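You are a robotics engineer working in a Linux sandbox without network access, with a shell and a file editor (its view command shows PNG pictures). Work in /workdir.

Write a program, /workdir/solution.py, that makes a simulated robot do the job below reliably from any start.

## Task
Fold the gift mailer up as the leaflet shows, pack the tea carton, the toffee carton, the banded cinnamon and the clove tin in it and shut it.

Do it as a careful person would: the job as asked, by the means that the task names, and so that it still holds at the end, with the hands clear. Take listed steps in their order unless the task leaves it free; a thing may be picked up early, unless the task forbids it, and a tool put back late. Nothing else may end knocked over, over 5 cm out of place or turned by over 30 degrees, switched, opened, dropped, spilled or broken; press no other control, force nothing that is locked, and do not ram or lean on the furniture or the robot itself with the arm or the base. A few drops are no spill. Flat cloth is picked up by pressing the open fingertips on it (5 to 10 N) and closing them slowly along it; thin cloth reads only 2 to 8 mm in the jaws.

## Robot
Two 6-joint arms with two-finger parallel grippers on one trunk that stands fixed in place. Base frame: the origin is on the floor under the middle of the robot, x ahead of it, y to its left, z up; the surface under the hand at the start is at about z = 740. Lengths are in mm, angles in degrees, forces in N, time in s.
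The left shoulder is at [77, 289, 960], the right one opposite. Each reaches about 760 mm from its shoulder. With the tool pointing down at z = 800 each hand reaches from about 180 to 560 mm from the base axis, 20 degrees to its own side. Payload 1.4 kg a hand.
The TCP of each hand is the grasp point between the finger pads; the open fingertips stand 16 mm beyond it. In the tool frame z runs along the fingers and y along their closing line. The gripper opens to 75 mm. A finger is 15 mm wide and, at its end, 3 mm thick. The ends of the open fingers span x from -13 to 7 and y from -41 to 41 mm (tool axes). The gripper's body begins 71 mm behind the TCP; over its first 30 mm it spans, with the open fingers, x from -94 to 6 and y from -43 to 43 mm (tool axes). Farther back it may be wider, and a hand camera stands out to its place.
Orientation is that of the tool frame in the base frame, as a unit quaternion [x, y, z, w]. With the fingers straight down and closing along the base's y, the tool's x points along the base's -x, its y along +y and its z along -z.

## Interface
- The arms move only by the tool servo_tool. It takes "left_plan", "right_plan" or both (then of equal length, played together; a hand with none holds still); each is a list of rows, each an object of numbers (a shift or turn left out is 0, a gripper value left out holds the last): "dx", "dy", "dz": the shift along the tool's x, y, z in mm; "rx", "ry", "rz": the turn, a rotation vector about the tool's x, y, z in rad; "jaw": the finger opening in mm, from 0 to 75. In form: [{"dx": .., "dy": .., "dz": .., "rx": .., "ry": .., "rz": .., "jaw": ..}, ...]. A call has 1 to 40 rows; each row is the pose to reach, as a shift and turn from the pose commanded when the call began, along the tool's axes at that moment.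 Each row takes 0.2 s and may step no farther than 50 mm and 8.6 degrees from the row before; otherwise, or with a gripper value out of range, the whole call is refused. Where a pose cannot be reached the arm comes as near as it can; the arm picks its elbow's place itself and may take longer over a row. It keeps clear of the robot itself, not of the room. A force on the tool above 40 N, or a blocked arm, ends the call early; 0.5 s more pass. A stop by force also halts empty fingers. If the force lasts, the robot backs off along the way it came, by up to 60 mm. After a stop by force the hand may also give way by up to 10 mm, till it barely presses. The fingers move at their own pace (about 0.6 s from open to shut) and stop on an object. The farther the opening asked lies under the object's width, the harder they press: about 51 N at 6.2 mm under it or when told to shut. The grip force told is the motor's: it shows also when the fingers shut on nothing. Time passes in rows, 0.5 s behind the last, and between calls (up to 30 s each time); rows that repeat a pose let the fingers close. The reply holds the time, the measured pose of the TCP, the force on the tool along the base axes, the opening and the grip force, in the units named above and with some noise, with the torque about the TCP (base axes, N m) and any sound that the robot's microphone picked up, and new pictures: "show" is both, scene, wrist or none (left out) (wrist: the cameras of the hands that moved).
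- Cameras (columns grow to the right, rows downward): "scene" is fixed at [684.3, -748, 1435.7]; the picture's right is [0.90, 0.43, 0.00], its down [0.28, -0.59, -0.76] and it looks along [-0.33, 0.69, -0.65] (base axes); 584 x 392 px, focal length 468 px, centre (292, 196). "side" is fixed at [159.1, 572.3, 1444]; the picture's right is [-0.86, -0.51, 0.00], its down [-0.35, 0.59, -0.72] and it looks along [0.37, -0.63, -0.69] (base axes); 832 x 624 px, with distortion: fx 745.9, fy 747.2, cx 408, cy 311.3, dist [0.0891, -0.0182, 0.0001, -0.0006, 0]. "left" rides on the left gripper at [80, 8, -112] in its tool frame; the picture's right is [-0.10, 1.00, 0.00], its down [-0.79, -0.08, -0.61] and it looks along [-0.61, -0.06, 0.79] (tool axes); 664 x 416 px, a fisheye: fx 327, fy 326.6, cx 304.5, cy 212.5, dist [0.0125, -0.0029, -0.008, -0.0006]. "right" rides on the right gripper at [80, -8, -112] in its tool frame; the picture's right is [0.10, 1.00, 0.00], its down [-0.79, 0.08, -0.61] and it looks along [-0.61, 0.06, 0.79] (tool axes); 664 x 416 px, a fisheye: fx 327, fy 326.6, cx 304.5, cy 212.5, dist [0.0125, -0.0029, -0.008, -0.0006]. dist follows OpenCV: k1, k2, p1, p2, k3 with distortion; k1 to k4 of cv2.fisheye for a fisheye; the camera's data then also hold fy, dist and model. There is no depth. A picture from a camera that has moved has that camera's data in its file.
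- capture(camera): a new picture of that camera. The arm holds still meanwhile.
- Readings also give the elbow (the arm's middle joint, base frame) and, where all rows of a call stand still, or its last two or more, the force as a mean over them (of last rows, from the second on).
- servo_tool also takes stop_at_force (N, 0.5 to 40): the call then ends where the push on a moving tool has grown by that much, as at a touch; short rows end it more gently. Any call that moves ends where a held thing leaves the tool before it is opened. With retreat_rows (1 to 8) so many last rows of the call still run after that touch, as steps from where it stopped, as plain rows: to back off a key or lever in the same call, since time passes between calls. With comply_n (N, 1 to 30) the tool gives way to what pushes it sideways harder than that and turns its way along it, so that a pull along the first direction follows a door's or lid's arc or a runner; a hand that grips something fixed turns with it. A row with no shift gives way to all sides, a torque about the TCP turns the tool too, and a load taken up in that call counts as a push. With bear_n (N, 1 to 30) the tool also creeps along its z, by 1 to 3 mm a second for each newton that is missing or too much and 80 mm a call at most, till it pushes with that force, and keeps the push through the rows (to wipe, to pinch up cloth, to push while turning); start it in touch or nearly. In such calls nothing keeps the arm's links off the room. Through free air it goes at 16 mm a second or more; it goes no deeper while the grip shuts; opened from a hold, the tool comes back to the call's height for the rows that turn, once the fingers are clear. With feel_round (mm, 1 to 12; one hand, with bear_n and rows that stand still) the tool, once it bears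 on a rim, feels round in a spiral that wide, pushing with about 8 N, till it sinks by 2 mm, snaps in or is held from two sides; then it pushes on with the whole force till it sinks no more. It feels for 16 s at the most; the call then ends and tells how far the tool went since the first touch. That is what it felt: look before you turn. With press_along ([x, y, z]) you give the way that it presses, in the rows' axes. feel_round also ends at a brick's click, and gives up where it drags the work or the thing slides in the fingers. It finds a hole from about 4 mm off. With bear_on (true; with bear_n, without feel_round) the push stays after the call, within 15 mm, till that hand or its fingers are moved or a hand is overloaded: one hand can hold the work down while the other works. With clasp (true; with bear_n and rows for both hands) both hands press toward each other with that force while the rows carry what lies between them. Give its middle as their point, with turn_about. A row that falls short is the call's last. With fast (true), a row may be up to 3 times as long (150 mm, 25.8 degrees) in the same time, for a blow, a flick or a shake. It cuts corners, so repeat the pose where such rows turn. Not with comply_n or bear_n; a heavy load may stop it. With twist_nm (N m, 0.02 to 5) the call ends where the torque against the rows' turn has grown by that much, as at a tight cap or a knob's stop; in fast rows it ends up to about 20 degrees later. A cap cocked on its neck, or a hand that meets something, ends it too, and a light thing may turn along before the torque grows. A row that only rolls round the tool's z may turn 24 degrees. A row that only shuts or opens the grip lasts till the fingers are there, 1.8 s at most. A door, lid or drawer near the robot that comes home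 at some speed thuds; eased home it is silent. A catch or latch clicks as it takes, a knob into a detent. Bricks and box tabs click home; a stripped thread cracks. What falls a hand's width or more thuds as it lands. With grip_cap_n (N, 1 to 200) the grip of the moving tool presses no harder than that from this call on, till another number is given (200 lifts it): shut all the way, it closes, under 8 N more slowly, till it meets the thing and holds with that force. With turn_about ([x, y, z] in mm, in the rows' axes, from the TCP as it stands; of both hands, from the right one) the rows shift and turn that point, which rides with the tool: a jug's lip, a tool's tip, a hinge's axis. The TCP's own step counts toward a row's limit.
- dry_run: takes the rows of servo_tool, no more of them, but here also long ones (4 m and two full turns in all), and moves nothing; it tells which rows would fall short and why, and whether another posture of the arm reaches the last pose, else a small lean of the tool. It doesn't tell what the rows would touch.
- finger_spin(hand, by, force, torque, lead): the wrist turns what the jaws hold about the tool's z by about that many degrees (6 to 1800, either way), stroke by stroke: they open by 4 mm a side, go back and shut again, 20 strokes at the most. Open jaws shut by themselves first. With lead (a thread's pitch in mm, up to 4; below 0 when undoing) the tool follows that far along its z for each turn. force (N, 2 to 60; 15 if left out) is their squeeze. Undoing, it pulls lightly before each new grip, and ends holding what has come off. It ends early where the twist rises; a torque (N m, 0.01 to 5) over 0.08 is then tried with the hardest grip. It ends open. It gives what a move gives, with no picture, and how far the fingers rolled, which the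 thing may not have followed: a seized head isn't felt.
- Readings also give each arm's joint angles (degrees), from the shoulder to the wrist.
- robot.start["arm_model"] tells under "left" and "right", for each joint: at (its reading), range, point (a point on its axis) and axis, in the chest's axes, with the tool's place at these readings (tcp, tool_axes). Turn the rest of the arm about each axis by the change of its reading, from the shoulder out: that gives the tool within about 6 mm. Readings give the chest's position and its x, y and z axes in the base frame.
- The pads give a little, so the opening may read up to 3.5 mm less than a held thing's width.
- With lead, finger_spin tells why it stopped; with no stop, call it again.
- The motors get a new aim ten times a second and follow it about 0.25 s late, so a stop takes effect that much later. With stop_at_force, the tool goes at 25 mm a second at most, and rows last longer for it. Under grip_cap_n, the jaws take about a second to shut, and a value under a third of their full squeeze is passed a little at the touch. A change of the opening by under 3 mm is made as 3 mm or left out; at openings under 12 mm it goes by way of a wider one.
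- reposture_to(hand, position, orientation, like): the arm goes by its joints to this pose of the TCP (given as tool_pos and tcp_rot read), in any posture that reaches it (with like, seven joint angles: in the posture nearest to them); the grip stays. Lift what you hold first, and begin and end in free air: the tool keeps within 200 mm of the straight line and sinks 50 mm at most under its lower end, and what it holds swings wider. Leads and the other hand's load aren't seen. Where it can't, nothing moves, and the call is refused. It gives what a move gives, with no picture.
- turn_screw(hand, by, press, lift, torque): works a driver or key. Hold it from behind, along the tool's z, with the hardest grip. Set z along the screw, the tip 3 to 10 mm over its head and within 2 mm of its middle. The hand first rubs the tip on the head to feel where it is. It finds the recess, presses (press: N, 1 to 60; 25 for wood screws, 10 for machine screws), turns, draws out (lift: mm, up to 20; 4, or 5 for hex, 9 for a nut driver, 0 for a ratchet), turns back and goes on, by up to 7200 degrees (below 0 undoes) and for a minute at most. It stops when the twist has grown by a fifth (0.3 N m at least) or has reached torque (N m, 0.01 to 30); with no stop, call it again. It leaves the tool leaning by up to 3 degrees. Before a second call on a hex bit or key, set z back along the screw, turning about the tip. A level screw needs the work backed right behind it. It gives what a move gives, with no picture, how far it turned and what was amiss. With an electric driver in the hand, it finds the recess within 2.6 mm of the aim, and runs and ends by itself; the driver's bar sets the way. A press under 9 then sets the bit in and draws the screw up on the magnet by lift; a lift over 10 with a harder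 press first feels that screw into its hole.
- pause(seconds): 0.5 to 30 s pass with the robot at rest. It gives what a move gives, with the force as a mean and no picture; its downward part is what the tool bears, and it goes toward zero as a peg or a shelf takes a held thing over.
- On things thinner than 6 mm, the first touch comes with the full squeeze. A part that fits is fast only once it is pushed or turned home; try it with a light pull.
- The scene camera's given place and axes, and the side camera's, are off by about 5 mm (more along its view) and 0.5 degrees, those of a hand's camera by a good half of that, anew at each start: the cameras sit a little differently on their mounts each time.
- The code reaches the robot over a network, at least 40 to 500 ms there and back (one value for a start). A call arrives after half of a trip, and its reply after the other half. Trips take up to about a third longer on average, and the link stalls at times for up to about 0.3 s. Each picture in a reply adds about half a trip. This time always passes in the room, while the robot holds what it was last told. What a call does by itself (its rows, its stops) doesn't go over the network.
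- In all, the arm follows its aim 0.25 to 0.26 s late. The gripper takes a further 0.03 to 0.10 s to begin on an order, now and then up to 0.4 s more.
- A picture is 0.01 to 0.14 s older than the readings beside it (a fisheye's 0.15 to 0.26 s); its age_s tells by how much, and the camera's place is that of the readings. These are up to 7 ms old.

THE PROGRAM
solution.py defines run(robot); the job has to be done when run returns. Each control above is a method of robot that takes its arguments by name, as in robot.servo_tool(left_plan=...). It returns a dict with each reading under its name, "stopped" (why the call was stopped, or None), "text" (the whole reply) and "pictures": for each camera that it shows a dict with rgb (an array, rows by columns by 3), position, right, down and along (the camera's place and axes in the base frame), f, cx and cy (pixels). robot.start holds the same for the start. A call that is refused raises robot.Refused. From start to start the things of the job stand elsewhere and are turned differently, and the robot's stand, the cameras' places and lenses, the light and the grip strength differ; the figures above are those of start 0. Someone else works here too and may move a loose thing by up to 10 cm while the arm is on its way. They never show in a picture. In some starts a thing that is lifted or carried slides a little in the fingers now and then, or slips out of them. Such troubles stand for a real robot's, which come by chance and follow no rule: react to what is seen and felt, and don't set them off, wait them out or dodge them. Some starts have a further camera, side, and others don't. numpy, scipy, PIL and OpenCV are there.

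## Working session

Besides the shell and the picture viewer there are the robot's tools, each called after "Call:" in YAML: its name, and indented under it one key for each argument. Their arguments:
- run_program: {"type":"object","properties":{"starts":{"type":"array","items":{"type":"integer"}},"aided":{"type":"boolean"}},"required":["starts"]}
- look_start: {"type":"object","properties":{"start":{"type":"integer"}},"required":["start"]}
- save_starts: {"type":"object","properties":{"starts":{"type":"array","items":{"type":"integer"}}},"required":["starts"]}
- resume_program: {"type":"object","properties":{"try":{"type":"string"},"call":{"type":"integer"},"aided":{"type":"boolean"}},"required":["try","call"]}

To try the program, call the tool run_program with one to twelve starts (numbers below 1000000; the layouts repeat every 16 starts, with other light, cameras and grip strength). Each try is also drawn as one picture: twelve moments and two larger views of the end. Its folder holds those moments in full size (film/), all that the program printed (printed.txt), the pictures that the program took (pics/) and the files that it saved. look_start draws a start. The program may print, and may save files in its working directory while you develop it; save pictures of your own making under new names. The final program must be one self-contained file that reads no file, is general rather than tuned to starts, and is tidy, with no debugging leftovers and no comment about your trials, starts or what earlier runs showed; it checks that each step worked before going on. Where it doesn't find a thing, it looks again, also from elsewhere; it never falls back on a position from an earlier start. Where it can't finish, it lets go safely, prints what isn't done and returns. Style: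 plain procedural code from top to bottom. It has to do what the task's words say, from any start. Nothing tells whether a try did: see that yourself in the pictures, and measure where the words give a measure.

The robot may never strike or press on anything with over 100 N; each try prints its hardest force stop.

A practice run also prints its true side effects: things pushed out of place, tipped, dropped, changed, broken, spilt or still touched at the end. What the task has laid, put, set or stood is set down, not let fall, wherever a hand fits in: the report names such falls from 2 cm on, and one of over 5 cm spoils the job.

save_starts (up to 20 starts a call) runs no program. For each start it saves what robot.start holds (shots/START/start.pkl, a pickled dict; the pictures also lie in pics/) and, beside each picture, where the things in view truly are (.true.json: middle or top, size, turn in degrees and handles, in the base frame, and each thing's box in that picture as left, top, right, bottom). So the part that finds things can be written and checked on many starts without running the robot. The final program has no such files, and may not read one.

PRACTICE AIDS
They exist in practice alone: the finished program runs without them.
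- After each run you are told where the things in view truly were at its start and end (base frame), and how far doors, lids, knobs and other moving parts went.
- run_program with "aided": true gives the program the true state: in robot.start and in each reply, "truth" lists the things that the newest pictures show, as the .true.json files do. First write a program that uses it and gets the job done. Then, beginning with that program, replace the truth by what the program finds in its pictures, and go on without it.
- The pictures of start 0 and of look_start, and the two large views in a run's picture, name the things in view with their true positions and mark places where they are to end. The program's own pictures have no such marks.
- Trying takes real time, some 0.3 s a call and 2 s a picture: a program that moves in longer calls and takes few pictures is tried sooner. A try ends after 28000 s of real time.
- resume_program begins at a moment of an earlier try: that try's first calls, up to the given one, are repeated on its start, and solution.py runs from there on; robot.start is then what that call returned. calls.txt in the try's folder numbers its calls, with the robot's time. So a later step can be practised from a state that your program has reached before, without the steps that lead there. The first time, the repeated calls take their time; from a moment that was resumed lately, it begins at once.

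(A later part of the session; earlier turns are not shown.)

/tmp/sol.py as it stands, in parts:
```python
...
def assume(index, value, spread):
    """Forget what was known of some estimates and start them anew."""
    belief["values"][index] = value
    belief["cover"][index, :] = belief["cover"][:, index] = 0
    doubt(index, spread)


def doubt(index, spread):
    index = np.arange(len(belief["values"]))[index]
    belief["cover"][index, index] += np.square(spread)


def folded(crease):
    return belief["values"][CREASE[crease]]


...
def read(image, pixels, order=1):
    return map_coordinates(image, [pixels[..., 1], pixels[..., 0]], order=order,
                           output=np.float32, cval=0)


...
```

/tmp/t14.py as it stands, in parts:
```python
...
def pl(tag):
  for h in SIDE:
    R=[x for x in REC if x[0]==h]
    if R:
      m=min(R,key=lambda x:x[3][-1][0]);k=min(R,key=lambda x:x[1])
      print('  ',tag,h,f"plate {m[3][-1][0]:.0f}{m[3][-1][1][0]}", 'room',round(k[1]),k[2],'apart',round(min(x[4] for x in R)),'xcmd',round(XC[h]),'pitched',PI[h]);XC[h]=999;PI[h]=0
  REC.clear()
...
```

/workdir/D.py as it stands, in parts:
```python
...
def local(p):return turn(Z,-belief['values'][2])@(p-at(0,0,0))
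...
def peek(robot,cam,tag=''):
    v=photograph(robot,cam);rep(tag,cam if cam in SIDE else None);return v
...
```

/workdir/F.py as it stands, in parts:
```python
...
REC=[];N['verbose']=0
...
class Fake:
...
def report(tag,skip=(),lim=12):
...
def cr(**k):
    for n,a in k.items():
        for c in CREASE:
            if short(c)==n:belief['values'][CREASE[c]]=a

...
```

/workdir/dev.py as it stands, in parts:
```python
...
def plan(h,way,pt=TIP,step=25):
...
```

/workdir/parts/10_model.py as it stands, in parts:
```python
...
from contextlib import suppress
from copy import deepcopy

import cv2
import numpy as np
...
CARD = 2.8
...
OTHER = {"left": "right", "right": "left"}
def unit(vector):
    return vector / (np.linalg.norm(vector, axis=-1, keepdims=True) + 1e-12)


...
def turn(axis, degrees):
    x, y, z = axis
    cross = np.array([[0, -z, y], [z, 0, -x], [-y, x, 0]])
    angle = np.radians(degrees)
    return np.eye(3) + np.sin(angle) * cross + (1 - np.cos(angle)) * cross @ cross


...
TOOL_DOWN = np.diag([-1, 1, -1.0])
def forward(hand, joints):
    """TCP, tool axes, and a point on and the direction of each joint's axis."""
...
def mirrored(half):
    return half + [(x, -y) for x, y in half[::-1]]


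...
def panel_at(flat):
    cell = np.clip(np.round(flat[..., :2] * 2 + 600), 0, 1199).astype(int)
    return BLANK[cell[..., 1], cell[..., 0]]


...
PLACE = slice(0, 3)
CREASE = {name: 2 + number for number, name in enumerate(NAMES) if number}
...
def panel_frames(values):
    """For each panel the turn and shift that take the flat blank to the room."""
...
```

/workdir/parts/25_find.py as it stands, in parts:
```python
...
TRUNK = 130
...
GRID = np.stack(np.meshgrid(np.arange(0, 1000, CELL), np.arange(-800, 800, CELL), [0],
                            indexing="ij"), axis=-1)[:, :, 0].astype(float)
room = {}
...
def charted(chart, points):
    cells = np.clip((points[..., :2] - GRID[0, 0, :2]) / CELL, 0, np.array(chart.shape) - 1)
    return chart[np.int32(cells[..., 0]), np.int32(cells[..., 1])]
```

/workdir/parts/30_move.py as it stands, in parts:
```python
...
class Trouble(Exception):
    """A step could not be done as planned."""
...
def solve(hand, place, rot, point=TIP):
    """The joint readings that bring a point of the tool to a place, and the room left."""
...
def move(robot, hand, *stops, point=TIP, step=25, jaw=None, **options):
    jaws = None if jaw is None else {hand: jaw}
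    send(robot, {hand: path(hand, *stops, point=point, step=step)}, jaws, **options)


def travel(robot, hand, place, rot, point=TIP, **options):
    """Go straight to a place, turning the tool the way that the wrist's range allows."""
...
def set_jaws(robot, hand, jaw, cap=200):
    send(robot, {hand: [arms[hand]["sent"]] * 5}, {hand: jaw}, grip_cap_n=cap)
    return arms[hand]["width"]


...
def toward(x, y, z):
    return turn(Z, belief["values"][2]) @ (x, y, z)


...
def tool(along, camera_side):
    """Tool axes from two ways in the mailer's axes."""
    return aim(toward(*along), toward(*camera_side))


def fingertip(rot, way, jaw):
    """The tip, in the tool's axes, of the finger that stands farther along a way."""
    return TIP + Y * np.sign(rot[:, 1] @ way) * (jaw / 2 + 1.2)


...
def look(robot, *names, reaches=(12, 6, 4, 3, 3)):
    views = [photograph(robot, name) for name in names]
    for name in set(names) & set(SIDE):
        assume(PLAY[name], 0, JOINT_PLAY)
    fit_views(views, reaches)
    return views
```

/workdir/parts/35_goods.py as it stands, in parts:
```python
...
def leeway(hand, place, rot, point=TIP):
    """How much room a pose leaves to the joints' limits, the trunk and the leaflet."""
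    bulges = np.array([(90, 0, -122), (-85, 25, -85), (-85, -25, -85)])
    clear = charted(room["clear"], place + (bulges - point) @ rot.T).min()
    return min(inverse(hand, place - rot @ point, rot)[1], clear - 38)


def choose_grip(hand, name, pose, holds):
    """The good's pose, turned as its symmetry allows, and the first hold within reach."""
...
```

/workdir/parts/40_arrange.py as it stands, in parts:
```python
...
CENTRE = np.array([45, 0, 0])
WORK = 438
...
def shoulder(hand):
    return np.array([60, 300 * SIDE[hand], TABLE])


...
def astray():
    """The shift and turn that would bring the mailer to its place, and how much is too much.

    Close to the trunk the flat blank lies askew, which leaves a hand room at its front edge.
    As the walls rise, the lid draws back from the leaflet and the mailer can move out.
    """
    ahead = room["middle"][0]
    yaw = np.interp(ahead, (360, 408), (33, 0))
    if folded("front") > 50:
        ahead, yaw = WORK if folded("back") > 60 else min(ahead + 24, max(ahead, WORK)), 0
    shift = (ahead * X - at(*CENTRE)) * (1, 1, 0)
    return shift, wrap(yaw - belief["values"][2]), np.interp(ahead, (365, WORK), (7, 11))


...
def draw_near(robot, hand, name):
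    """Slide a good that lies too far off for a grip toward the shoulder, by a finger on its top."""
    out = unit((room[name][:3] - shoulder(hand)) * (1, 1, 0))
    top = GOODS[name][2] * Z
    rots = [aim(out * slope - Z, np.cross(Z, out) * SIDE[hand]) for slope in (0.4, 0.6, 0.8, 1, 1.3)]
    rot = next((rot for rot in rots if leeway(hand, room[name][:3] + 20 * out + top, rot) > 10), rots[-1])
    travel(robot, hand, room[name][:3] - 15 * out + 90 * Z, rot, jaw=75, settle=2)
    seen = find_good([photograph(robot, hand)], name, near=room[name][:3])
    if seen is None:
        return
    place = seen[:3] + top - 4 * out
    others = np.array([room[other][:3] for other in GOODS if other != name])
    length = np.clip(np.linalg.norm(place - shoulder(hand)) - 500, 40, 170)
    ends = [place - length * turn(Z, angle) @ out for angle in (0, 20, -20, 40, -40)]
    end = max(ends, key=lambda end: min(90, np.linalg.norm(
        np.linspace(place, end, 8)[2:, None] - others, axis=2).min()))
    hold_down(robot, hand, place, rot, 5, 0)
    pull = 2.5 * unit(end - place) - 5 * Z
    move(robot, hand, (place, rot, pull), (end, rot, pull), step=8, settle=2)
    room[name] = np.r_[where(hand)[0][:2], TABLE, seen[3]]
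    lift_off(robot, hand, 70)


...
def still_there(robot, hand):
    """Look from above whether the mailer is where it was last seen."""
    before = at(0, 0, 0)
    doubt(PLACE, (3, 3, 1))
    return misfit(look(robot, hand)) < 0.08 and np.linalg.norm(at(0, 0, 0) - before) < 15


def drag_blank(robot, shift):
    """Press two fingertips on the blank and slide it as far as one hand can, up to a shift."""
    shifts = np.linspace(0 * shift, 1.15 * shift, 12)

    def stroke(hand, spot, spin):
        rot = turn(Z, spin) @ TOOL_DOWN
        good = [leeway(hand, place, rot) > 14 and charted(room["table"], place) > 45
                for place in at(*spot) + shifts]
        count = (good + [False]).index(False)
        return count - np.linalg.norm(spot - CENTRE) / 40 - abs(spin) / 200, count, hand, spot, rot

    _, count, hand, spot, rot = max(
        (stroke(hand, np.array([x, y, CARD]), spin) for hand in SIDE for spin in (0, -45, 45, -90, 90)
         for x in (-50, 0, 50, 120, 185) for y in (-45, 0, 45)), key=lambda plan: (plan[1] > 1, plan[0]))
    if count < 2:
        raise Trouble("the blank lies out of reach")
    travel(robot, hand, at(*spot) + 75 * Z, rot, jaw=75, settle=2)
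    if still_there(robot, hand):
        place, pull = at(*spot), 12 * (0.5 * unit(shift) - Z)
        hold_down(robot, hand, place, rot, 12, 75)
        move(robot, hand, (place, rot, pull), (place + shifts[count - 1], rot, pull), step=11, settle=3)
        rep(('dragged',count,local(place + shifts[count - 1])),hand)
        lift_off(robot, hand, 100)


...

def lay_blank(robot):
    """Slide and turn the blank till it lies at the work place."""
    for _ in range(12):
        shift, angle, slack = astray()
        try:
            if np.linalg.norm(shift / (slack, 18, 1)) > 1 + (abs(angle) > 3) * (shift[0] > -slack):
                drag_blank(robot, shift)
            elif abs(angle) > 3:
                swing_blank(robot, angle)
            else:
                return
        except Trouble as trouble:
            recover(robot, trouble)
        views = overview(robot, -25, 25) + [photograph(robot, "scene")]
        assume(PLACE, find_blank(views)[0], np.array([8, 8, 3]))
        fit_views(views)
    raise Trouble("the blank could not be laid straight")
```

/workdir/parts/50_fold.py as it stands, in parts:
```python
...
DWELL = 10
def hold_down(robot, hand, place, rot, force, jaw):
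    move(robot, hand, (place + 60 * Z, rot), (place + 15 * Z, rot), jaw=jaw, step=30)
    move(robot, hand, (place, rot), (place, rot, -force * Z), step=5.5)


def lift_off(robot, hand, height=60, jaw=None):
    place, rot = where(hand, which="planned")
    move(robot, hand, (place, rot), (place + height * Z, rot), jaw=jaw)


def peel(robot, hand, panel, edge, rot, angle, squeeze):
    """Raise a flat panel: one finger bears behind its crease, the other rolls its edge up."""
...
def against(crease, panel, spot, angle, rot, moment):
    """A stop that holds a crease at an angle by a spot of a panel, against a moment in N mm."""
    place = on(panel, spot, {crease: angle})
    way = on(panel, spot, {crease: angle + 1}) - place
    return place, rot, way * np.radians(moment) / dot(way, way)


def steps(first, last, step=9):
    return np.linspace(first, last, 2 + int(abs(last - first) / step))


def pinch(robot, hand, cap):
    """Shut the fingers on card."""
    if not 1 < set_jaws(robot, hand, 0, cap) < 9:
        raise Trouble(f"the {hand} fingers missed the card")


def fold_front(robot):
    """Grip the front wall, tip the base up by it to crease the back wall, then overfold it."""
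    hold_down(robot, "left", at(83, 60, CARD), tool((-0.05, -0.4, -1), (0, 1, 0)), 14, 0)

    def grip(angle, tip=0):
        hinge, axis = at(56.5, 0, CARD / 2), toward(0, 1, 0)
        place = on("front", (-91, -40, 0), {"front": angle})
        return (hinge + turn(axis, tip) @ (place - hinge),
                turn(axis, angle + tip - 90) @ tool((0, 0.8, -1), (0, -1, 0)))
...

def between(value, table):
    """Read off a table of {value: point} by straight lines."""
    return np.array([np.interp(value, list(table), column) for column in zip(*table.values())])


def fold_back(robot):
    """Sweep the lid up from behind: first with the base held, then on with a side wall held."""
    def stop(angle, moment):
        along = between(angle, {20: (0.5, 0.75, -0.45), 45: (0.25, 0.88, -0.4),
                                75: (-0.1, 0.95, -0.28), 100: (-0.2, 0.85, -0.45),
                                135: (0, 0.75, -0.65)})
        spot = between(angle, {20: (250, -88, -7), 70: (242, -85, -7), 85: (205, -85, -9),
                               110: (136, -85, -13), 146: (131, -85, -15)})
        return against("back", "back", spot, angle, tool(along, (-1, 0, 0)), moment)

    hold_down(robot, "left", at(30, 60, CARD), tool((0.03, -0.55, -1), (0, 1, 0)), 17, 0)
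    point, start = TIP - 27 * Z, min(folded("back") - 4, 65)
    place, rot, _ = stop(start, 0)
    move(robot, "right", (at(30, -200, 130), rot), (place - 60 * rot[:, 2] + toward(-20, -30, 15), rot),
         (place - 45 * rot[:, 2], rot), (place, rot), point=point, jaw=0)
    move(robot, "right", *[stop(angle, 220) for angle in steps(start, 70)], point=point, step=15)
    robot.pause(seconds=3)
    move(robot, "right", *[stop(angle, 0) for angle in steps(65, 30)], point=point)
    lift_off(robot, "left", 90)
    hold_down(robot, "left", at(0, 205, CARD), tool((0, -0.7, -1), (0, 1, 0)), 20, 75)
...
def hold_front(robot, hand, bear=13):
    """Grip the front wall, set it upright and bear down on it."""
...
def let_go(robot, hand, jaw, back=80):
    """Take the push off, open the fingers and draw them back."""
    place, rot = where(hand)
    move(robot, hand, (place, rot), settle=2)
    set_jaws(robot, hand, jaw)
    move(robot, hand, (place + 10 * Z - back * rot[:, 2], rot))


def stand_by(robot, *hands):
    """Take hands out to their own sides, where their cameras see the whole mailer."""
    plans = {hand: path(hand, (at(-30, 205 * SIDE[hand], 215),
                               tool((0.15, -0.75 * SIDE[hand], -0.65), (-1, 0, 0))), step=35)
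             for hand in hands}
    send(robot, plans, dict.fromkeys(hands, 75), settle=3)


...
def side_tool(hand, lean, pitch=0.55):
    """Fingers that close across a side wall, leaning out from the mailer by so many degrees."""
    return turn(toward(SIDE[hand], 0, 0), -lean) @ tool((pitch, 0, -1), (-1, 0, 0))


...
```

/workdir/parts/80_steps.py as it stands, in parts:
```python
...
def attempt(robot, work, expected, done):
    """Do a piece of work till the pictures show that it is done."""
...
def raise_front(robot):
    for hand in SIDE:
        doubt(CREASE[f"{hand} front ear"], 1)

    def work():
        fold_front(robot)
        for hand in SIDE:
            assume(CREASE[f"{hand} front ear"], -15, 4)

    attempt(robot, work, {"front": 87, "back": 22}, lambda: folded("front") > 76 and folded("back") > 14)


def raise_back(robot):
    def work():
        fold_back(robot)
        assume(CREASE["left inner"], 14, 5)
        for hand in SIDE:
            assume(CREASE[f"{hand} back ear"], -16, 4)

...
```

```bash
cd /workdir; cat parts/25_find.py parts/35_goods.py parts/60_pack.py parts/70_shut.py; cat F.py; cat /tmp/t14.py; cat sm.sh lg.sh
```

```text
# ----------------------------------------------------------------- finding
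# A good's pose is the middle of its foot and the turn of its length: x, y, z, degrees.

GOODS = {"tea carton": (75, 45, 20), "toffee carton": (70, 42, 18),
         "banded cinnamon": (90, 28, 19), "clove tin": (48, 48, 19)}
TRUNK = 130
CELL = 4
GRID = np.stack(np.meshgrid(np.arange(0, 1000, CELL), np.arange(-800, 800, CELL), [0],
                            indexing="ij"), axis=-1)[:, :, 0].astype(float)
room = {}


def from_above(view, height):
    """What a view shows at each cell of a level plane; grey where it shows nothing."""
    camera = true_camera(view, belief["values"])
    points = GRID + (TABLE + height) * Z
    kinds = read(view["kind"] + 1, project(view, camera, points), 0) - 1
    ahead = unit(points - camera[0]) @ camera[1][:, 2] > (0.3 if view["name"] in SIDE else 0.65)
    return np.where(ahead & (kinds >= 0), kinds, KIND["grey"])


def around(chart, near, far):
    """The mean of a chart over a ring round each cell."""
    cells = np.arange(-(far // CELL), far // CELL + 1) * CELL
    radius = np.hypot(*np.meshgrid(cells, cells))
    ring = np.float32((radius >= near) & (radius <= far))
    return cv2.filter2D(np.float32(chart), -1, ring / ring.sum(), borderType=cv2.BORDER_CONSTANT)


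def corners(name, pose):
    length, width, height = GOODS[name]
    angles = np.radians(np.arange(45, 405, 22.5 if length == width else 90))
    ring = np.c_[np.cos(angles), np.sin(angles), 0 * angles]
    foot = ring / ring.max() * (length / 2, width / 2, 0) @ turn(Z, pose[3]).T + pose[:3]
    return np.r_[foot, foot + height * Z]


def fit_good(view, name, pose):
    """The pose near a guess where a good's outline best covers its colour, and how well."""
    camera = true_camera(view, belief["values"])
    own = np.uint8(view["kind"] == KIND[name])
    ground = (view["kind"] == KIND["table"]) | cv2.erode(view["card"], np.ones((5, 5)))

    def shares(pose):
        hull = cv2.convexHull(np.int32(project(view, camera, corners(name, pose)) * 16))
        mask = cv2.fillConvexPoly(np.zeros_like(own), hull, 1, shift=4)
        return np.array([cv2.countNonZero(mask & own), cv2.countNonZero(mask & ground),
                         cv2.contourArea(hull) / 256 + 1])

    for size in (8, 8, 4, 2, 1, 1):
        for way in np.array([(0, 0, 0, 3), (1, 0, 0, 0), (0, 1, 0, 0)]):
            trials = pose + np.outer((0, 1, -1, 2, -2, 3, -3, 4, -4), way * size / 2 * (1, 1, 1, 1.8))
            pose = max(trials, key=lambda trial: shares(trial) @ (1, -1, 0))
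    own, ground, area = shares(pose)
    return pose, (own - ground / 2) / area


def find_good(views, name, floor=0, near=None, within=140):
    """Search views for a good that lies on the table or on card; None if it isn't seen."""
    scores = []
    for view in views:
        kinds = from_above(view, floor + 15)
        own = kinds == KIND[name]
        score = around(own, 0, 36) * (around(kinds <= KIND["card"], 56, 76) - 2 * around(own, 56, 76))
        if near is not None:
            score *= np.linalg.norm((GRID - near)[..., :2], axis=2) < within
        scores.append(score)
    total = np.sum(scores, axis=0) * (room["table"] > -10)
    cell = np.unravel_index(total.argmax(), total.shape)
    guess = np.r_[GRID[cell][:2], TABLE + floor, 0]
    pose, quality = max((fit_good(view, name, guess) for view, score in zip(views, scores)
                         if score[cell] > 0.02), key=lambda fit: fit[1], default=(None, 0))
    return pose if quality > 0.22 else None


def find_blank(views):
    """Search views for the flat blank, at all turns; its place and how well it fits."""
    kinds = np.array([from_above(view, CARD) for view in views])
    card, table = (kinds == KIND["card"]).sum(axis=0), (kinds == KIND["table"]).sum(axis=0)
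    chart = np.float32((card - table) / np.maximum(card + table, 1))
    cells = np.arange(-80, 81) * CELL
    spots = np.stack(np.meshgrid(cells, cells, [0], indexing="ij"), axis=-1)[:, :, 0]
    fits = []
    for yaw in range(-180, 180, 4):
        inside = np.float32(panel_at(spots @ turn(Z, yaw)) >= 0)
        shape = 2 * inside - cv2.dilate(inside, np.ones((15, 15)))
        score = cv2.filter2D(chart, -1, shape / np.abs(shape).sum(), borderType=cv2.BORDER_CONSTANT)
        fits.append((score.max(), *GRID.reshape(-1, 3)[score.argmax(), :2], yaw))
    return max(fits)[1:], max(fits)[0]


def footprint(place):
    """The cells that the flat blank covers at a place."""
    return panel_at((GRID - (*place[:2], 0)) @ turn(Z, place[2])) >= 0


def map_table(views):
    """Chart the table top, and how far each cell is from what stands behind it or the trunk."""
    bare = np.any([from_above(view, 0) == KIND["table"] for view in views], axis=0)
    pieces = label(binary_opening(bare | footprint(belief["values"][PLACE]), iterations=2))[0]
    top = np.uint8(pieces == np.bincount(pieces[pieces > 0]).argmax())
    top = cv2.morphologyEx(top, cv2.MORPH_CLOSE, np.ones((27, 27))) > 0
    ahead = GRID[..., 0]
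    room["table"] = CELL * (distance_transform_edt(top) - distance_transform_edt(~top))
    room["clear"] = CELL * distance_transform_edt((top | (ahead < 500)) & (ahead > TRUNK))


def charted(chart, points):
    cells = np.clip((points[..., :2] - GRID[0, 0, :2]) / CELL, 0, np.array(chart.shape) - 1)
    return chart[np.int32(cells[..., 0]), np.int32(cells[..., 1])]


# ---------------------------------------------------------- handling goods

GRIP = np.array([-4, 0, 8])
PITCH = 36


def holding(pitch=PITCH, roll=0):
    """The tool's axes in those of a good that it grips across its width."""
    return turn(X, roll) @ turn(Y, -pitch) @ TOOL_DOWN


def grip_at(pose, hold, lift=0):
    return pose[:3] + (15 + lift) * Z, turn(Z, pose[3]) @ hold


def leeway(hand, place, rot, point=TIP):
    """How much room a pose leaves to the joints' limits, the trunk and the leaflet."""
    bulges = np.array([(90, 0, -122), (-85, 25, -85), (-85, -25, -85)])
    clear = charted(room["clear"], place + (bulges - point) @ rot.T).min()
    return min(inverse(hand, place - rot @ point, rot)[1], clear - 38)


def choose_grip(hand, name, pose, holds):
    """The good's pose, turned as its symmetry allows, and the first hold within reach."""
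    poses = [pose + (0, 0, 0, spin) for spin in range(0, 360, 15 if name == "clove tin" else 180)]
    for hold in holds:
        rooms = [min(leeway(hand, *grip_at(turned, hold, lift), GRIP) for lift in (0, 80))
                 for turned in poses]
        if max(rooms) > 10:
            return poses[np.argmax(rooms)], hold
    return None


def take(robot, hand, name, holds):
    """Look at a good from close above and grip it; its pose and the hold, or None."""
    width = GOODS[name][1]
    for _ in range(3):
        grip = choose_grip(hand, name, room[name], holds)
        if grip is None:
            return None
        pose, hold = grip
        travel(robot, hand, *grip_at(pose, hold, 80), GRIP, jaw=75, settle=2)
        seen = find_good([photograph(robot, hand)], name, pose[2] - TABLE, pose[:3])
        if seen is None:
            return None
        room[name] = seen
        say('seen',name,seen,T.get(name,{}).get('centre'),T.get(name,{}).get('yaw'))
        change = np.r_[seen[:3] - pose[:3], wrap(seen[3] - pose[3], 180) * (name != "clove tin")]
        if np.abs(change).max() > 20:
            continue
        pose = pose + change
        move(robot, hand, grip_at(pose, hold, 24), point=GRIP, step=18, jaw=min(width + 28, 75))
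        move(robot, hand, grip_at(pose, hold), point=GRIP, step=5)
        if abs(set_jaws(robot, hand, 0, cap=10) - width) < 6:
            rep('held',hand,GRIP)
            return pose, hold
        rep('missed',hand,GRIP)
        set_jaws(robot, hand, 75)
        move(robot, hand, grip_at(pose, hold, 80), point=GRIP)
    return None


def set_down(robot, hand, name, pose, hold):
    move(robot, hand, grip_at(pose, hold, 16), point=GRIP, step=12, settle=2, patience=0)
    move(robot, hand, grip_at(pose, hold, -1), point=GRIP, step=5, settle=2, patience=0)
    set_jaws(robot, hand, GOODS[name][1] + 8)
    room[name] = pose
    move(robot, hand, grip_at(pose, hold, 25), point=GRIP, step=10, settle=0)


# ----------------------------------------------------------------- packing
# Three goods lie side by side on the mailer's floor, and the tin on the tea carton.

PACKING = {"banded cinnamon": (4, -57, CARD), "toffee carton": (6, 49, CARD),
           "tea carton": (6, -8, CARD), "clove tin": (16, -6, CARD + 20)}


def packed(name):
    place = (room[name][:3] - at(0, 0, 0)) @ turn(Z, belief["values"][2])
    return abs(place[0]) < 60 and abs(place[1]) < 104


def pack(robot, hand, name):
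    """Take a good, carry it low to the mailer's side, lift it over the wall and lay it in."""
    grip = take(robot, hand, name, [holding()])
    if grip is None:
        return
    spot = np.array(PACKING[name])
    hold = holding(roll=spot[1] / 7)

    def pose(x, y, z):
        return np.r_[at(x, y, z), belief["values"][2]]

    def carry(*stops):
        move(robot, hand, *[grip_at(pose(*stop), hold) for stop in stops], point=GRIP, patience=0)

    beside = 205 * SIDE[hand]
    move(robot, hand, grip_at(*grip, 32), point=GRIP, step=12, settle=0, patience=0)
    travel(robot, hand, *grip_at(pose(0, beside, 32), hold), GRIP, settle=0, patience=0)
    carry((0, beside, 70), (0, 0.8 * beside, 80), (*spot[:2], 80), (*spot[:2], 80))
    doubt(PLACE, (2, 2, 1))
    look(robot, hand)
    carry((*spot[:2], 70))
    set_down(robot, hand, name, pose(*spot), hold)
    move(robot, hand, grip_at(pose(*spot[:2], 85), hold), point=GRIP, settle=0)
    move(robot, hand, grip_at(pose(0, beside, 100), hold), point=GRIP, step=35, jaw=75)


# ---------------------------------------------------------------- shutting

def fold_wing(robot, hand, angle=160):
    """Draw a wing round with one finger, then squeeze it against the lid to set."""
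    side, wing = SIDE[hand], hand + " wing"
    rot = tool((0, -side, -0.58), (0, 0, -1))
    point = fingertip(rot, toward(-1, 0, 0), 56)

    def stop(angle, moment):
        return against(wing, wing, (176, 131 * side, -3), angle, rot, moment)

    start = folded(wing)
    place = stop(start - 28, 0)[0]
    move(robot, hand, (place + toward(0, 55 * side, 30), rot), (place, rot), point=point, jaw=56, step=35)
    move(robot, hand, *[stop(part, 90) for part in steps(start, 125, 8)], point=point, step=10)
    peek(robot,'scene','125')
    jaw = 3 + 38 * np.tan(np.radians(180 - angle))
    middle = on("lid", (176, 55 * side, jaw / 2 - CARD / 2))
    move(robot, hand, (middle, rot), jaw=jaw, grip_cap_n=200, settle=3)
    robot.pause(seconds=DWELL)
    peek(robot,'scene','max')
    move(robot, hand, (stop(135, 0)[0], rot), point=fingertip(rot, toward(-1, 0, 0), 36), jaw=36)
    move(robot, hand, *[stop(part, 0) for part in steps(125, 85, 10)],
         (stop(85, 0)[0] + toward(0, 80 * side, 30), rot), point=point, jaw=56)


def crease_tuck(robot):
    """Grip the tuck flap and turn it as far as the wrist goes."""
    def grip(angle):
        return (on("tuck", (266, -40, 0), {"tuck": angle}),
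                turn(toward(0, -1, 0), angle) @ tool((0, 0.55, -1), (0, -1, 0)))

    start = folded("tuck")
    place, rot = grip(start)
    move(robot, "right", (at(0, -170, 285), rot), (place - 60 * rot[:, 2], rot), (place, rot), jaw=50,
         step=30)
    pinch(robot, "right", 30)
    move(robot, "right", *[grip(angle) for angle in steps(start, 78, 6)])
    robot.pause(seconds=DWELL / 2)
    move(robot, "right", *[grip(angle) for angle in steps(78, 45, 6)])
    let_go(robot, "right", 30, 60)


def shut_lid(robot):
    """Press the tuck flap down, carry it in between the fingertips and press the lid home."""
    def stop(lid, tuck, force, ahead, jaw):
        rot = turn(toward(0, -1, 0), 4 + 0.58 * lid) @ tool((0, 0.45, -1), (0, -1, 0))
        near = on("tuck", (274, -25, -2), {"lid": lid, "tuck": tuck})
        return (near - rot @ (fingertip(rot, toward(-1, 0, 0), jaw) - TIP), rot,
                toward(ahead, 0, -force), jaw)

    start = folded("tuck")
    place, rot = stop(0, start, 0, 0, 75)[:2]
    move(robot, "right", (place + toward(-15, -30, 45), rot), (place + 8 * Z, rot), jaw=75, step=25)
    follow(robot, "right", [stop(7, 65, 2.5, 0.9, 75), stop(7, 85, 4.5, 1.6, 75),
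                            stop(7, 105, 5, 1.7, 66), stop(8, 122, 5, 1.7, 52),
                            stop(10, 132, 5, 1, 38)], most=3)
    follow(robot, "right", [stop(lid, 132, 4.5, 0, 38) for lid in (18, 28, 38, 48, 58, 66, 72, 72)],
           most=5)
    peek(robot,'scene','in')
    rot = tool((0.1, -0.95, -1), (0, 1, 0))

    def press(lid, force):
        return on("lid", (205, 58, -2), {"lid": lid}), rot, -force * Z

    move(robot, "left", (press(62, 0)[0] + toward(10, 60, 70), rot), press(58, 0), jaw=0, step=30)
    move(robot, "left", press(74, 3.5), step=8)
    peek(robot,'scene','held')
    place, rot = where("right")
    point = fingertip(rot, toward(-1, 0, 0), 56)
    move(robot, "right", (place, rot), settle=2)
    move(robot, "right", (at(-52, -25, 73), rot), point=point, jaw=56, step=6, settle=3)
    peek(robot,'scene','open')
    lift_off(robot, "right", 90)
    rot = tool((0.1, -0.95, -1), (0, 1, 0))
    peek(robot,'scene','free')
    move(robot, "left", *[press(lid, 5) for lid in steps(74, 90, 5)], step=10)
    peek(robot,'scene','90')
    move(robot, "left", press(90, 15), settle=3)
    peek(robot,'scene','pressed')
    lift_off(robot, "left", 70)

# offline kinematic stand-in for the robot: logs reach and clearances
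import sys,os;sys.path.insert(0,'/workdir');os.chdir('/tmp')
import D
from D import *
D.LOG=sys.stdout
REC=[];N['verbose']=0
_cmd=D.command
def command(hand,joints,force=NO_FORCE,point=TIP):
    c=_cmd(hand,joints,force,point);PL[c.tobytes()]=joints;return c
PL={};D.command=command
def send(robot,plans,jaws=None,settle=1,**o):
    n=max(map(len,plans.values()))
    for i in range(n):
        for h,p in plans.items():
            a=arms[h];c=p[min(i,len(p)-1)];a['sent']=c;a['read']=PL.get(c.tobytes(),a['read']);a['jaw']=(jaws or {}).get(h,a['jaw']);a['width']=robot.width(h,a['jaw'])
        for h in plans:
            q=arms[h]['read'];r=np.minimum(q-JOINT_LOW,JOINT_HIGH-q);rs=np.minimum(arms[h]['sent']-JOINT_LOW,JOINT_HIGH-arms[h]['sent'])
            REC.append((h,r.min(),r.argmin()+1,robot.clear and clearance(h,q,arms[h]['width'])[:-1]+[clearance(h,arms[h]['sent'],75)[-1]],robot.clear and min(apart(arms['left']['read'],arms['right']['read']),apart(arms['left']['sent'],arms['right']['sent']))))
    robot.rows+=n+settle;robot.calls+=1
D.send=send
def look(robot,*names,**k):robot.pics+=len(names);return []
D.look=look;D.photograph=lambda *a:None
class Fake:
    def __init__(s,x,y,yaw,clear=True,**cr):
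        s.rows=s.calls=s.pics=0;s.clear=clear;start_belief();belief['values'][:3]=x,y,yaw;REC.clear()
        for n,a in cr.items():
            for k in CREASE:
                if short(k)==n:belief['values'][CREASE[k]]=a
        for h,g in SIDE.items():
            q=inverse(h,np.array([300,280*g,950.]),TOOL_DOWN)[0];arms[h]=dict(jaw=75.,width=75.,read=q);rest_where_read(h)
    def width(s,h,j):return 66 if j==50 else max(j,2.5)
def report(tag,skip=(),lim=12):
    for h in SIDE:
        R=[r for r in REC if r[0]==h]
        if not R:continue
        m=min(R,key=lambda r:r[1]);s=f'{tag} {h[0]} n={len(R)} room {m[1]:.0f}(J{m[2]})'
        if R[0][3]:
            s+=f' apart {min(r[4] for r in R):.0f}'
            for k in range(len(R[0][3])):
                i=min(range(len(R)),key=lambda i:R[i][3][k][0]);d,p,n=R[i][3][k]
                if d<(45 if n=='plate' else lim) and short(n) not in skip:s+=f' | {short(n)} {p} {d:.0f}@{i}'
        print(s)
    REC.clear()

def cr(**k):
    for n,a in k.items():
        for c in CREASE:
            if short(c)==n:belief['values'][CREASE[c]]=a

D.rep=lambda *a:None
def near(h,stop,pt=TIP,jaw=0,n=4):
    q=solve(h,*stop[:2],pt)[0];return ' '.join(f'{short(c[2])}:{c[1]}{c[0]:.0f}' for c in sorted(clearance(h,q,jaw))[:n])

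D.peek=lambda *a:None
Fake.pause=lambda s,seconds:None
def rate(h,place,rot,pt=TIP,jaw=0,skip=(),values=None,other=True,cap=25):
    q,room=solve(h,place,rot,pt)
    if room<4:return -99,'room'
    c=[(d-(25 if n=="plate" else 0),p,n) for d,p,n in clearance(h,q,jaw,values) if short(n) not in skip and not(n=="table" and p=="finger" and d>5)]
    c.append((room*2,'room','room'))
    if other:
        o=arms[OTHER[h]]['read'];j=arms[h]['jaw'];arms[h]['jaw']=jaw;c.append((apart(*((q,o) if h=='left' else (o,q)))-10,'arm','arm'));arms[h]['jaw']=j
    m=min(c);return m[0],f'{short(m[2])}:{m[1]}'
def scan(h,place,alongs,cams,n=5,**k):
    R=[(*rate(h,place,tool(a,c),**k),a,c) for a in alongs for c in cams]
    for r in sorted(R,key=lambda r:-r[0])[:n]:print('   ',round(r[0]),r[1],np.round(r[2],2).tolist(),np.round(r[3],2).tolist())
def vals(**k):
    v=belief['values'].copy()
    for n,a in k.items():
        for c in CREASE:
            if short(c)==n:v[CREASE[c]]=a
    return v
import sys;sys.path.insert(0,'/workdir')
from F import *
D.say=lambda *a:0;D.glance=lambda *a:0
Fake.width=lambda s,h,j:66 if j==50 else max(j,2.5)
def pl(tag):
  for h in SIDE:
    R=[x for x in REC if x[0]==h]
    if R:
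      m=min(R,key=lambda x:x[3][-1][0]);k=min(R,key=lambda x:x[1])
      print('  ',tag,h,f"plate {m[3][-1][0]:.0f}{m[3][-1][1][0]}", 'room',round(k[1]),k[2],'apart',round(min(x[4] for x in R)),'xcmd',round(XC[h]),'pitched',PI[h]);XC[h]=999;PI[h]=0
  REC.clear()
XC={'left':999,'right':999};PI={'left':0,'right':0}
_c=D.command
def cmd(h,j,force=NO_FORCE,point=TIP):
    c=_c(h,j,force,point);p,R=forward(h,c)[:2];XC[h]=min(XC[h],min((p+R@(TIP+s*39*Y))[0] for s in(1,-1)));return c
D.command=cmd
_r=D.reach
def rc(h,place,rot,point=TIP):
    q=_r(h,place,rot,point);PI[h]=max(PI[h],round(np.degrees(Rotation.from_matrix(forward(h,q)[1]@rot.T).magnitude())));return q
D.reach=rc
for cx,cy,yaw in((438,0,0),(400,0,0),(350,0,28),(359,-25,28),(359,25,28),(410,0,28)):
  c=np.array([cx,cy,0])-turn(Z,yaw)@CENTRE;print(c[:2],yaw)
  r=Fake(c[0],c[1],yaw);
  try:
    stand_by(r,'left','right');pl('sb')
    peel(r,'right','front',(-119.2,-65,0),tool((0,.12,-1),(0,-1,0)),44,10);stand_by(r,'right');pl('front')
    cr(front=16);fold_front(r);pl('fold');cr(front=88);stand_by(r,'left','right');REC.clear();hold_front(r,'right',0);pl('carry')
  except Trouble as e:print('  ',e)
for x in(335,393):
  r=Fake(x,0,0,front=88,back=28,lfe=-15,rfe=-15);stand_by(r,'left','right');REC.clear()
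  for h,s in SIDE.items():
    peel(r,h,h+' inner',(0,233.7*s,0),side_tool(h,0,.08),52,7);stand_by(r,h);R=list(REC);pl('strip');REC.extend(R);report('strip',lim=25)
#!/bin/bash
# summary of a run: last saved step, troubles
for d in /workdir/runs/$1; do echo "== $(basename $d): $(grep SAVED $d/log.txt | tail -1 | cut -d' ' -f2-6) | $(tail -2 $d/log.txt | grep -o 'DONE\|TROUBLE.*')"; grep -n 'RECOVER\|NOT DONE\|missed\|^!!' $d/log.txt | cut -c1-${2:-150}; grep -A8 Traceback $d/printed.txt | tail -3; done
#!/bin/bash
# lg.sh RUNGLOB from_regex nlines
for d in /workdir/runs/$1; do echo "== $(basename $d)"; awk "/$2/{f=1} f" $d/log.txt | head -${3:-60} | sed -E 's/ (lfe|lbe|rfe|rbe|lo|ro|lt|rt|li|ri|front|back)=(8[789]|9[012])\??(\/(8[6789]|9[0123]))?\b\??//g; s/ [a-z]+=-?[0-2]\??\/-?[0-2]\b//g; s/  +/ /g; s/array//g; s/^ ?fit \[([^]]*)\]/f \1/; s/'"'"'//g' | cut -c1-${4:-200}; done
```

```bash
cd /workdir; cat solution.py; cat build.py
```

```text
import sys; sys.path.insert(0,'/workdir')
from D import *
def run(robot):
    play(robot,limit=5400)
import glob,re,sys
src=''.join(open(f).read() for f in sorted(glob.glob('/workdir/parts/*.py')))
src=re.sub(r'(?m)^ *(say|rep|peek|dbg|save|goods|jd|tell)\(.*\n','',src)
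compile(src,'s','exec')
open(sys.argv[1] if len(sys.argv)>1 else '/workdir/solution.py','w').write(src)
print(len(src.splitlines()),'lines; long:',[i+1 for i,l in enumerate(src.splitlines()) if len(l)>100])
```

```bash
cd /workdir; cp -r parts /tmp/parts_1126; python - <<'E'
import re
p='parts/50_fold.py';s=open(p).read()
a=s.index('def fold_front(robot):');b=s.index('def between(value, table):')
s=s[:a]+'''def hold_base(robot):
    hold_down(robot, "left", at(20, 62, CARD), tool((-0.03, -0.55, -1), (0, 1, 0)), 17, 0)


def front_grip(angle, tip=0):
    """A grip on the front wall at an angle, with the base tipped up about the back crease."""
    hinge, axis = at(56.5, 0, CARD / 2), toward(0, 1, 0)
    place = on("front", (-91, -40, 0), {"front": angle})
    return (hinge + turn(axis, tip) @ (place - hinge),
            turn(axis, angle + tip - 90) @ tool((0, 0.8, -1), (0, -1, 0)))


def overfold_front(robot):
    """Turn the gripped front wall in over the base, hold it there to set, and let it go."""
    move(robot, "right", *[(*front_grip(angle), -3 * Z) for angle in steps(82, 128, 7)],
         front_grip(128))
    rot = front_grip(128)[1]
    set_jaws(robot, "right", 20)
    point = fingertip(rot, toward(-1, 0, 0), 20)

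    def stop(angle, moment):
        return against("front", "front", (-103, -40, -3), angle, rot, moment)

    place = stop(146, 0)[0]
    move(robot, "right", stop(126, 240), stop(136, 280), (place, rot, toward(3, 0, -8)),
         (place, rot, toward(4, 0, -12)), point=point, step=5)
    robot.pause(seconds=DWELL)
    peek(robot,'right','front max')
    move(robot, "right", *[stop(angle, 0) for angle in steps(142, 125)], point=point, step=12)
    stops = [(stop(angle, 0)[0], front_grip(angle)[1]) for angle in steps(120, 80)]
    move(robot, "right", *stops, point=point, jaw=35)
    lift_off(robot, "right", 70)


def fold_front(robot):
    """Scoop the front wall up by its raised edge, grip it and overfold it."""
    def scoop(angle):
        place, _, force = against("front", "front", (-119.2, -40, -CARD / 2), angle, rot,
                                  np.interp(angle, (12, 45), (60, 250)))
        inward = np.interp(angle, (25, 65), (3.5, 0)) * unit(at(-56.5, -40, 0) - place)
        return place, rot, force + inward

    hold_base(robot)
    rot, start = front_grip(82)[1], min(folded("front"), 60)
    pad, place = fingertip(rot, toward(-1, 0, 0), 72.6) - 8 * Z, scoop(start)[0]
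    move(robot, "right", (place + toward(-12, -20, 75), rot), (place + toward(-12, 0, 0), rot),
         point=pad, jaw=75, step=18)
    peek(robot,'right','behind')
    move(robot, "right", (place, rot), *[scoop(angle) for angle in steps(start, 66, 5)], point=pad)
    peek(robot,'right','scooped')
    move(robot, "right", front_grip(82), jaw=25, step=6, grip_cap_n=30)
    pinch(robot, "right", 30)
    peek(robot,'right','pinched')
    overfold_front(robot)
    lift_off(robot, "left", 90)


def crease_back(robot):
    """Hold the back wall down and tip the base up by the front wall. Ends with the base held."""
    hold_down(robot, "left", at(83, 60, CARD), tool((-0.05, -0.4, -1), (0, 1, 0)), 14, 0)
    place, rot = front_grip(folded("front"))
    move(robot, "right", (place + toward(0, -50, 85), rot), jaw=40, step=35)
    move(robot, "right", (place, rot), front_grip(82), step=20, settle=2)
    pinch(robot, "right", 30)
    tips = [front_grip(82 - 0.45 * tip, tip) for tip in np.linspace(0, 75, 11)]
    move(robot, "right", *tips, *tips[:4:-1])
    lift_off(robot, "left", 130)
    move(robot, "right", *tips[4::-1])
    hold_base(robot)
    doubt(PLACE, (8, 8, 3))
    assume(CREASE["front"], 79, 5)
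    assume(CREASE["back"], 23, 6)
    look(robot, "left", "right")
    if N.get('again'):overfold_front(robot)
    else:let_go(robot, "right", 40)
    peek(robot,'right','front after')


'''+s[b:]
s=s.replace('''    hold_down(robot, "left", at(30, 60, CARD), tool((0.03, -0.55, -1), (0, 1, 0)), 17, 0)
    point, start = TIP''','''    point, start = TIP''')
open(p,'w').write(s)

p='parts/80_steps.py';s=open(p).read()
s=s.replace('''attempt(robot, work, {"front": 87, "back": 22}, lambda: folded("front") > 76 and folded("back") > 14)''','''attempt(robot, work, {"front": 85}, lambda: folded("front") > 74)''')
s=s.replace('''    def work():
        fold_back(robot)
''','''    def work():
        if folded("back") < 14:
            crease_back(robot)
        else:
            hold_base(robot)
        fold_back(robot)
        doubt(CREASE["front"], 5)
''')
open(p,'w').write(s)

p='parts/35_goods.py';s=open(p).read()
a=s.index('def leeway(');b=s.index('def choose_grip(')
s=s[:a]+'''def leeway(hand, place, rot, point=TIP):
    """How much room a pose leaves to the joints' limits, the trunk and the leaflet."""
    joints, spare = solve(hand, place, rot, point)
    position, rot = forward(hand, joints)[:2]
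    bulges = position + BULGES @ rot.T
    return min(spare, np.maximum(bulges[:, 0] - TRUNK, bulges[:, 2] - 925).min(),
               charted(room["clear"], bulges[:3]).min() - 25)


'''+s[b:]
s=s.replace('PITCH = 36\n','PITCH = 36\nBULGES = np.array([(92, 0, -115), (-94, 43, -86), (-94, -43, -86), (0, 30, 16), (0, -30, 16)])\n')
open(p,'w').write(s)

p='parts/25_find.py';s=open(p).read()
s=s.replace('TRUNK = 130','TRUNK = 180').replace('distance_transform_edt((top | (ahead < 500)) & (ahead > TRUNK))','distance_transform_edt(top | (GRID[..., 0] < 500))').replace('    ahead = GRID[..., 0]\n','').replace("and how far each cell is from what stands behind it or the trunk.","and how far each cell is from what stands behind it.")
open(p,'w').write(s)

p='parts/40_arrange.py';s=open(p).read()
s=s.replace('''        ahead, yaw = WORK if folded("back") > 60 else min(ahead + 24, max(ahead, WORK)), 0''','''        ahead, yaw = WORK if folded("back") > 60 else ahead, 0''')
s=s.replace("    As the walls rise, the lid draws back from the leaflet and the mailer can move out.","    Once the lid stands up, clear of the leaflet, the mailer can move out.")
s=s.replace('''    """Slide a good that lies too far off for a grip toward the shoulder, by a finger on its top."""
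    out = unit((room[name][:3] - shoulder(hand)) * (1, 1, 0))
''','''    """Slide a good that lies too far off or too close in for a grip, by a finger on its top."""
    out = unit((room[name][:3] - shoulder(hand)) * (1, 1, 0)) if room[name][0] > 300 else -X
''')
a=s.index('def drag_blank(');b=s.index('def lay_blank(')
s=s[:a]+'''def best_stroke(strokes):
    """Of strokes (hand, places, cost), the one that gets farthest, and tool axes for it."""
    plans = []
    for hand, places, cost in strokes:
        for spin in (0, -45, 45, -90, 90):
            rot = turn(Z, spin) @ TOOL_DOWN
            good = list(takewhile(lambda place: charted(room["table"], place) > 45
                                  and leeway(hand, place, rot) > 14, places))
            if len(good) > 1:
                plans.append((len(good) - cost - abs(spin) / 200, hand, np.array(good), rot))
    if not plans:
        raise Trouble("the blank lies out of reach")
    return max(plans, key=lambda plan: plan[0])[1:]


def slide(robot, hand, places, rot, jaw):
    """Press the fingertips on the blank and draw them through some places."""
    pulls = 6 * unit(np.gradient(places, axis=0)) - 12 * Z
    hold_down(robot, hand, places[0], rot, 12, jaw)
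    move(robot, hand, *[(place, rot, pull) for place, pull in zip(places, pulls)], step=11, settle=3)
    rep(('slid',len(places),local(places[0]),local(places[-1])),hand)
    lift_off(robot, hand, 100)


def drag_blank(robot, shift):
    """Slide the blank as far as one hand can, up to a shift."""
    shifts = np.linspace(0 * shift, 1.15 * shift, 12)
    hand, places, rot = best_stroke(
        (hand, at(x, y, CARD) + shifts, np.hypot(x - CENTRE[0], y) / 40)
        for hand in SIDE for x in (-50, 0, 50, 120, 185) for y in (-45, 0, 45))
    travel(robot, hand, places[0] + 75 * Z, rot, jaw=75, settle=2)
    if still_there(robot, hand):
        slide(robot, hand, places + at(0, 0, 0) - before, rot, 75)


def swing_blank(robot, angle):
    """Pin the blank's middle with one hand, and slide an outer part round with the other."""
    middle, strokes = at(*CENTRE + CARD * Z), []
    for spot in mirrored([(-85, 122), (-30, 205), (30, 205), (180, 122), (255, 45)]):
        if panel_frames(belief["values"])[0][panel_at(np.array(spot)), 2, 2] > 0.995:
            arc = [middle + turn(Z, part) @ (at(*spot, CARD) - middle)
                   for part in np.linspace(0, 1.12 * angle, 25)]
            strokes += [(hand, list(takewhile(lambda place: side * (place - middle)[1] > 70, arc)),
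                         -np.linalg.norm(arc[0] - middle) / 40) for hand, side in SIDE.items()]
    hand, places, rot = best_stroke(strokes)
    pin = aim(np.array([0.4, 0.6 * SIDE[hand], -1]), -X)
    travel(robot, OTHER[hand], middle + 80 * Z, pin, jaw=75, settle=2)
    if still_there(robot, OTHER[hand]):
        hold_down(robot, OTHER[hand], middle, pin, 6, 0)
        travel(robot, hand, places[0] + 60 * Z, rot, jaw=0)
        slide(robot, hand, places, rot, 0)
        lift_off(robot, OTHER[hand], 80)


'''+s[b:]
s=s.replace("places + at(0, 0, 0) - before, rot","places, rot")
open(p,'w').write(s)
p='parts/10_model.py';s=open(p).read()
s=s.replace("from copy import deepcopy\n","from copy import deepcopy\nfrom itertools import takewhile\n")
open(p,'w').write(s)
E
cat > /tmp/t16.py <<'E'
exec(open('/tmp/t14.py').read().split('for cx,cy,yaw in')[0])
for cx,cy,yaw in((438,0,0),(350,0,33),(384,0,16)):
  c=np.array([cx,cy,0])-turn(Z,yaw)@CENTRE;print(c[:2],yaw)
  r=Fake(c[0],c[1],yaw,front=16);stand_by(r,'left','right');REC.clear()
  fold_front(r);R=list(REC);pl('fold');REC.extend(R);report('fold',skip=('front',),lim=8)
for x in(303,339,393):
  print(x)
  r=Fake(x,0,0,front=84,lfe=-15,rfe=-15);stand_by(r,'left','right');REC.clear()
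  for h,s in SIDE.items():
    peel(r,h,h+' inner',(0,233.7*s,0),side_tool(h,0,.08),52,7);stand_by(r,h);R=list(REC);pl('strip');REC.extend(R);report('strip',lim=25)
  cr(li=21,ri=21)
  crease_back(r);R=list(REC);pl('tip');REC.extend(R);report('tip',skip=('front',),lim=8)
  fold_back(r);R=list(REC);pl('back');REC.extend(R);report('back',skip=('back',),lim=8)
  cr(back=88);stand_by(r,'left','right');REC.clear();hold_front(r,'right',0);pl('carry')
E
python /tmp/t16.py
```

```text
[393.   0.] 0
   fold left plate 156c room 32 4 apart 43 xcmd 313 pitched 0
   fold right plate 93f room 19 4 apart 38 xcmd 258 pitched 0
fold l n=41 room 32(J4) apart 43
fold r n=104 room 19(J4) apart 38
[312.3 -24.5] 33
   fold left plate 5c room 17 3 apart 47 xcmd 162 pitched 0
   fold right plate 47f room 4 4 apart 38 xcmd 217 pitched 12
fold l n=41 room 17(J3) apart 47 | plate cam 5@11
fold r n=105 room 4(J4) apart 38
[340.7 -12.4] 16
   fold left plate 60c room 32 3 apart 42 xcmd 249 pitched 0
   fold right plate 51f room 7 4 apart 38 xcmd 220 pitched 0
fold l n=41 room 32(J3) apart 42
fold r n=104 room 7(J4) apart 38
303
   strip left plate 37c room 19 4 apart 182 xcmd 273 pitched 0
strip l n=78 room 19(J4) apart 182 | base finger 24@55 | lo finger 8@55 | lt finger 20@41 | li finger 17@28 | table finger 10@55 | plate cam 37@18
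   strip right plate 37c room 19 4 apart 182 xcmd 273 pitched 0
strip r n=78 room 19(J4) apart 182 | base finger 24@55 | ro finger 8@55 | rt finger 20@41 | ri finger 17@28 | table finger 10@55 | plate cam 37@18
   tip left plate 103c room 31 4 apart 26 xcmd 239 pitched 0
   tip right plate 33f room 17 4 apart 43 xcmd 198 pitched 0
tip l n=58 room 31(J4) apart 26
tip r n=62 room 17(J4) apart 43 | plate finger 33@51
   back left plate 94f room 32 3 apart 148 xcmd 226 pitched 0
   back right plate 31c room 16 5 apart 106 xcmd 199 pitched 0
back l n=42 room 32(J3) apart 148 | li finger -1@19
back r n=130 room 16(J5) apart 106 | tuck finger -1@34 | plate cam 31@105
   carry right plate 44f room 22 3 apart 233 xcmd 194 pitched 0
339
   strip left plate 72c room 17 4 apart 184 xcmd 263 pitched 0
strip l n=78 room 17(J4) apart 184 | base finger 24@56 | lo finger 8@56 | lt finger 20@41 | li finger 17@28 | table finger 11@56
   strip right plate 72c room 17 4 apart 186 xcmd 303 pitched 0
strip r n=78 room 17(J4) apart 186 | base finger 24@56 | ro finger 8@56 | rt finger 20@41 | ri finger 17@28 | table finger 11@56
   tip left plate 125c room 31 4 apart 26 xcmd 273 pitched 0
   tip right plate 69f room 8 4 apart 45 xcmd 234 pitched 0
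tip l n=58 room 31(J4) apart 26
tip r n=62 room 8(J4) apart 45
   back left plate 128f room 34 6 apart 148 xcmd 259 pitched 0
   back right plate 67c room 15 5 apart 106 xcmd 240 pitched 0
back l n=42 room 34(J6) apart 148 | li finger -1@19
back r n=130 room 15(J5) apart 106 | tuck finger -1@34
   carry right plate 80f room 29 3 apart 233 xcmd 230 pitched 0
393
   strip left plate 124c room 11 4 apart 187 xcmd 299 pitched 0
strip l n=78 room 11(J4) apart 187 | base finger 24@50 | lo finger 8@50 | lt finger 20@40 | li finger 17@28 | table finger 11@50
   strip right plate 124c room 11 4 apart 190 xcmd 313 pitched 0
strip r n=78 room 11(J4) apart 190 | base finger 24@50 | ro finger 8@50 | rt finger 20@40 | ri finger 17@28 | table finger 11@50
   tip left plate 161c room 21 4 apart 25 xcmd 323 pitched 0
   tip right plate 123f room 4 4 apart 47 xcmd 287 pitched 6
tip l n=58 room 21(J4) apart 25
tip r n=62 room 4(J4) apart 47
   back left plate 179f room 33 6 apart 146 xcmd 308 pitched 0
   back right plate 122c room 15 5 apart 106 xcmd 294 pitched 0
back l n=42 room 33(J6) apart 146 | li finger -1@19
back r n=130 room 15(J5) apart 106 | tuck finger -1@34
   carry right plate 133c room 32 4 apart 233 xcmd 284 pitched 0
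```

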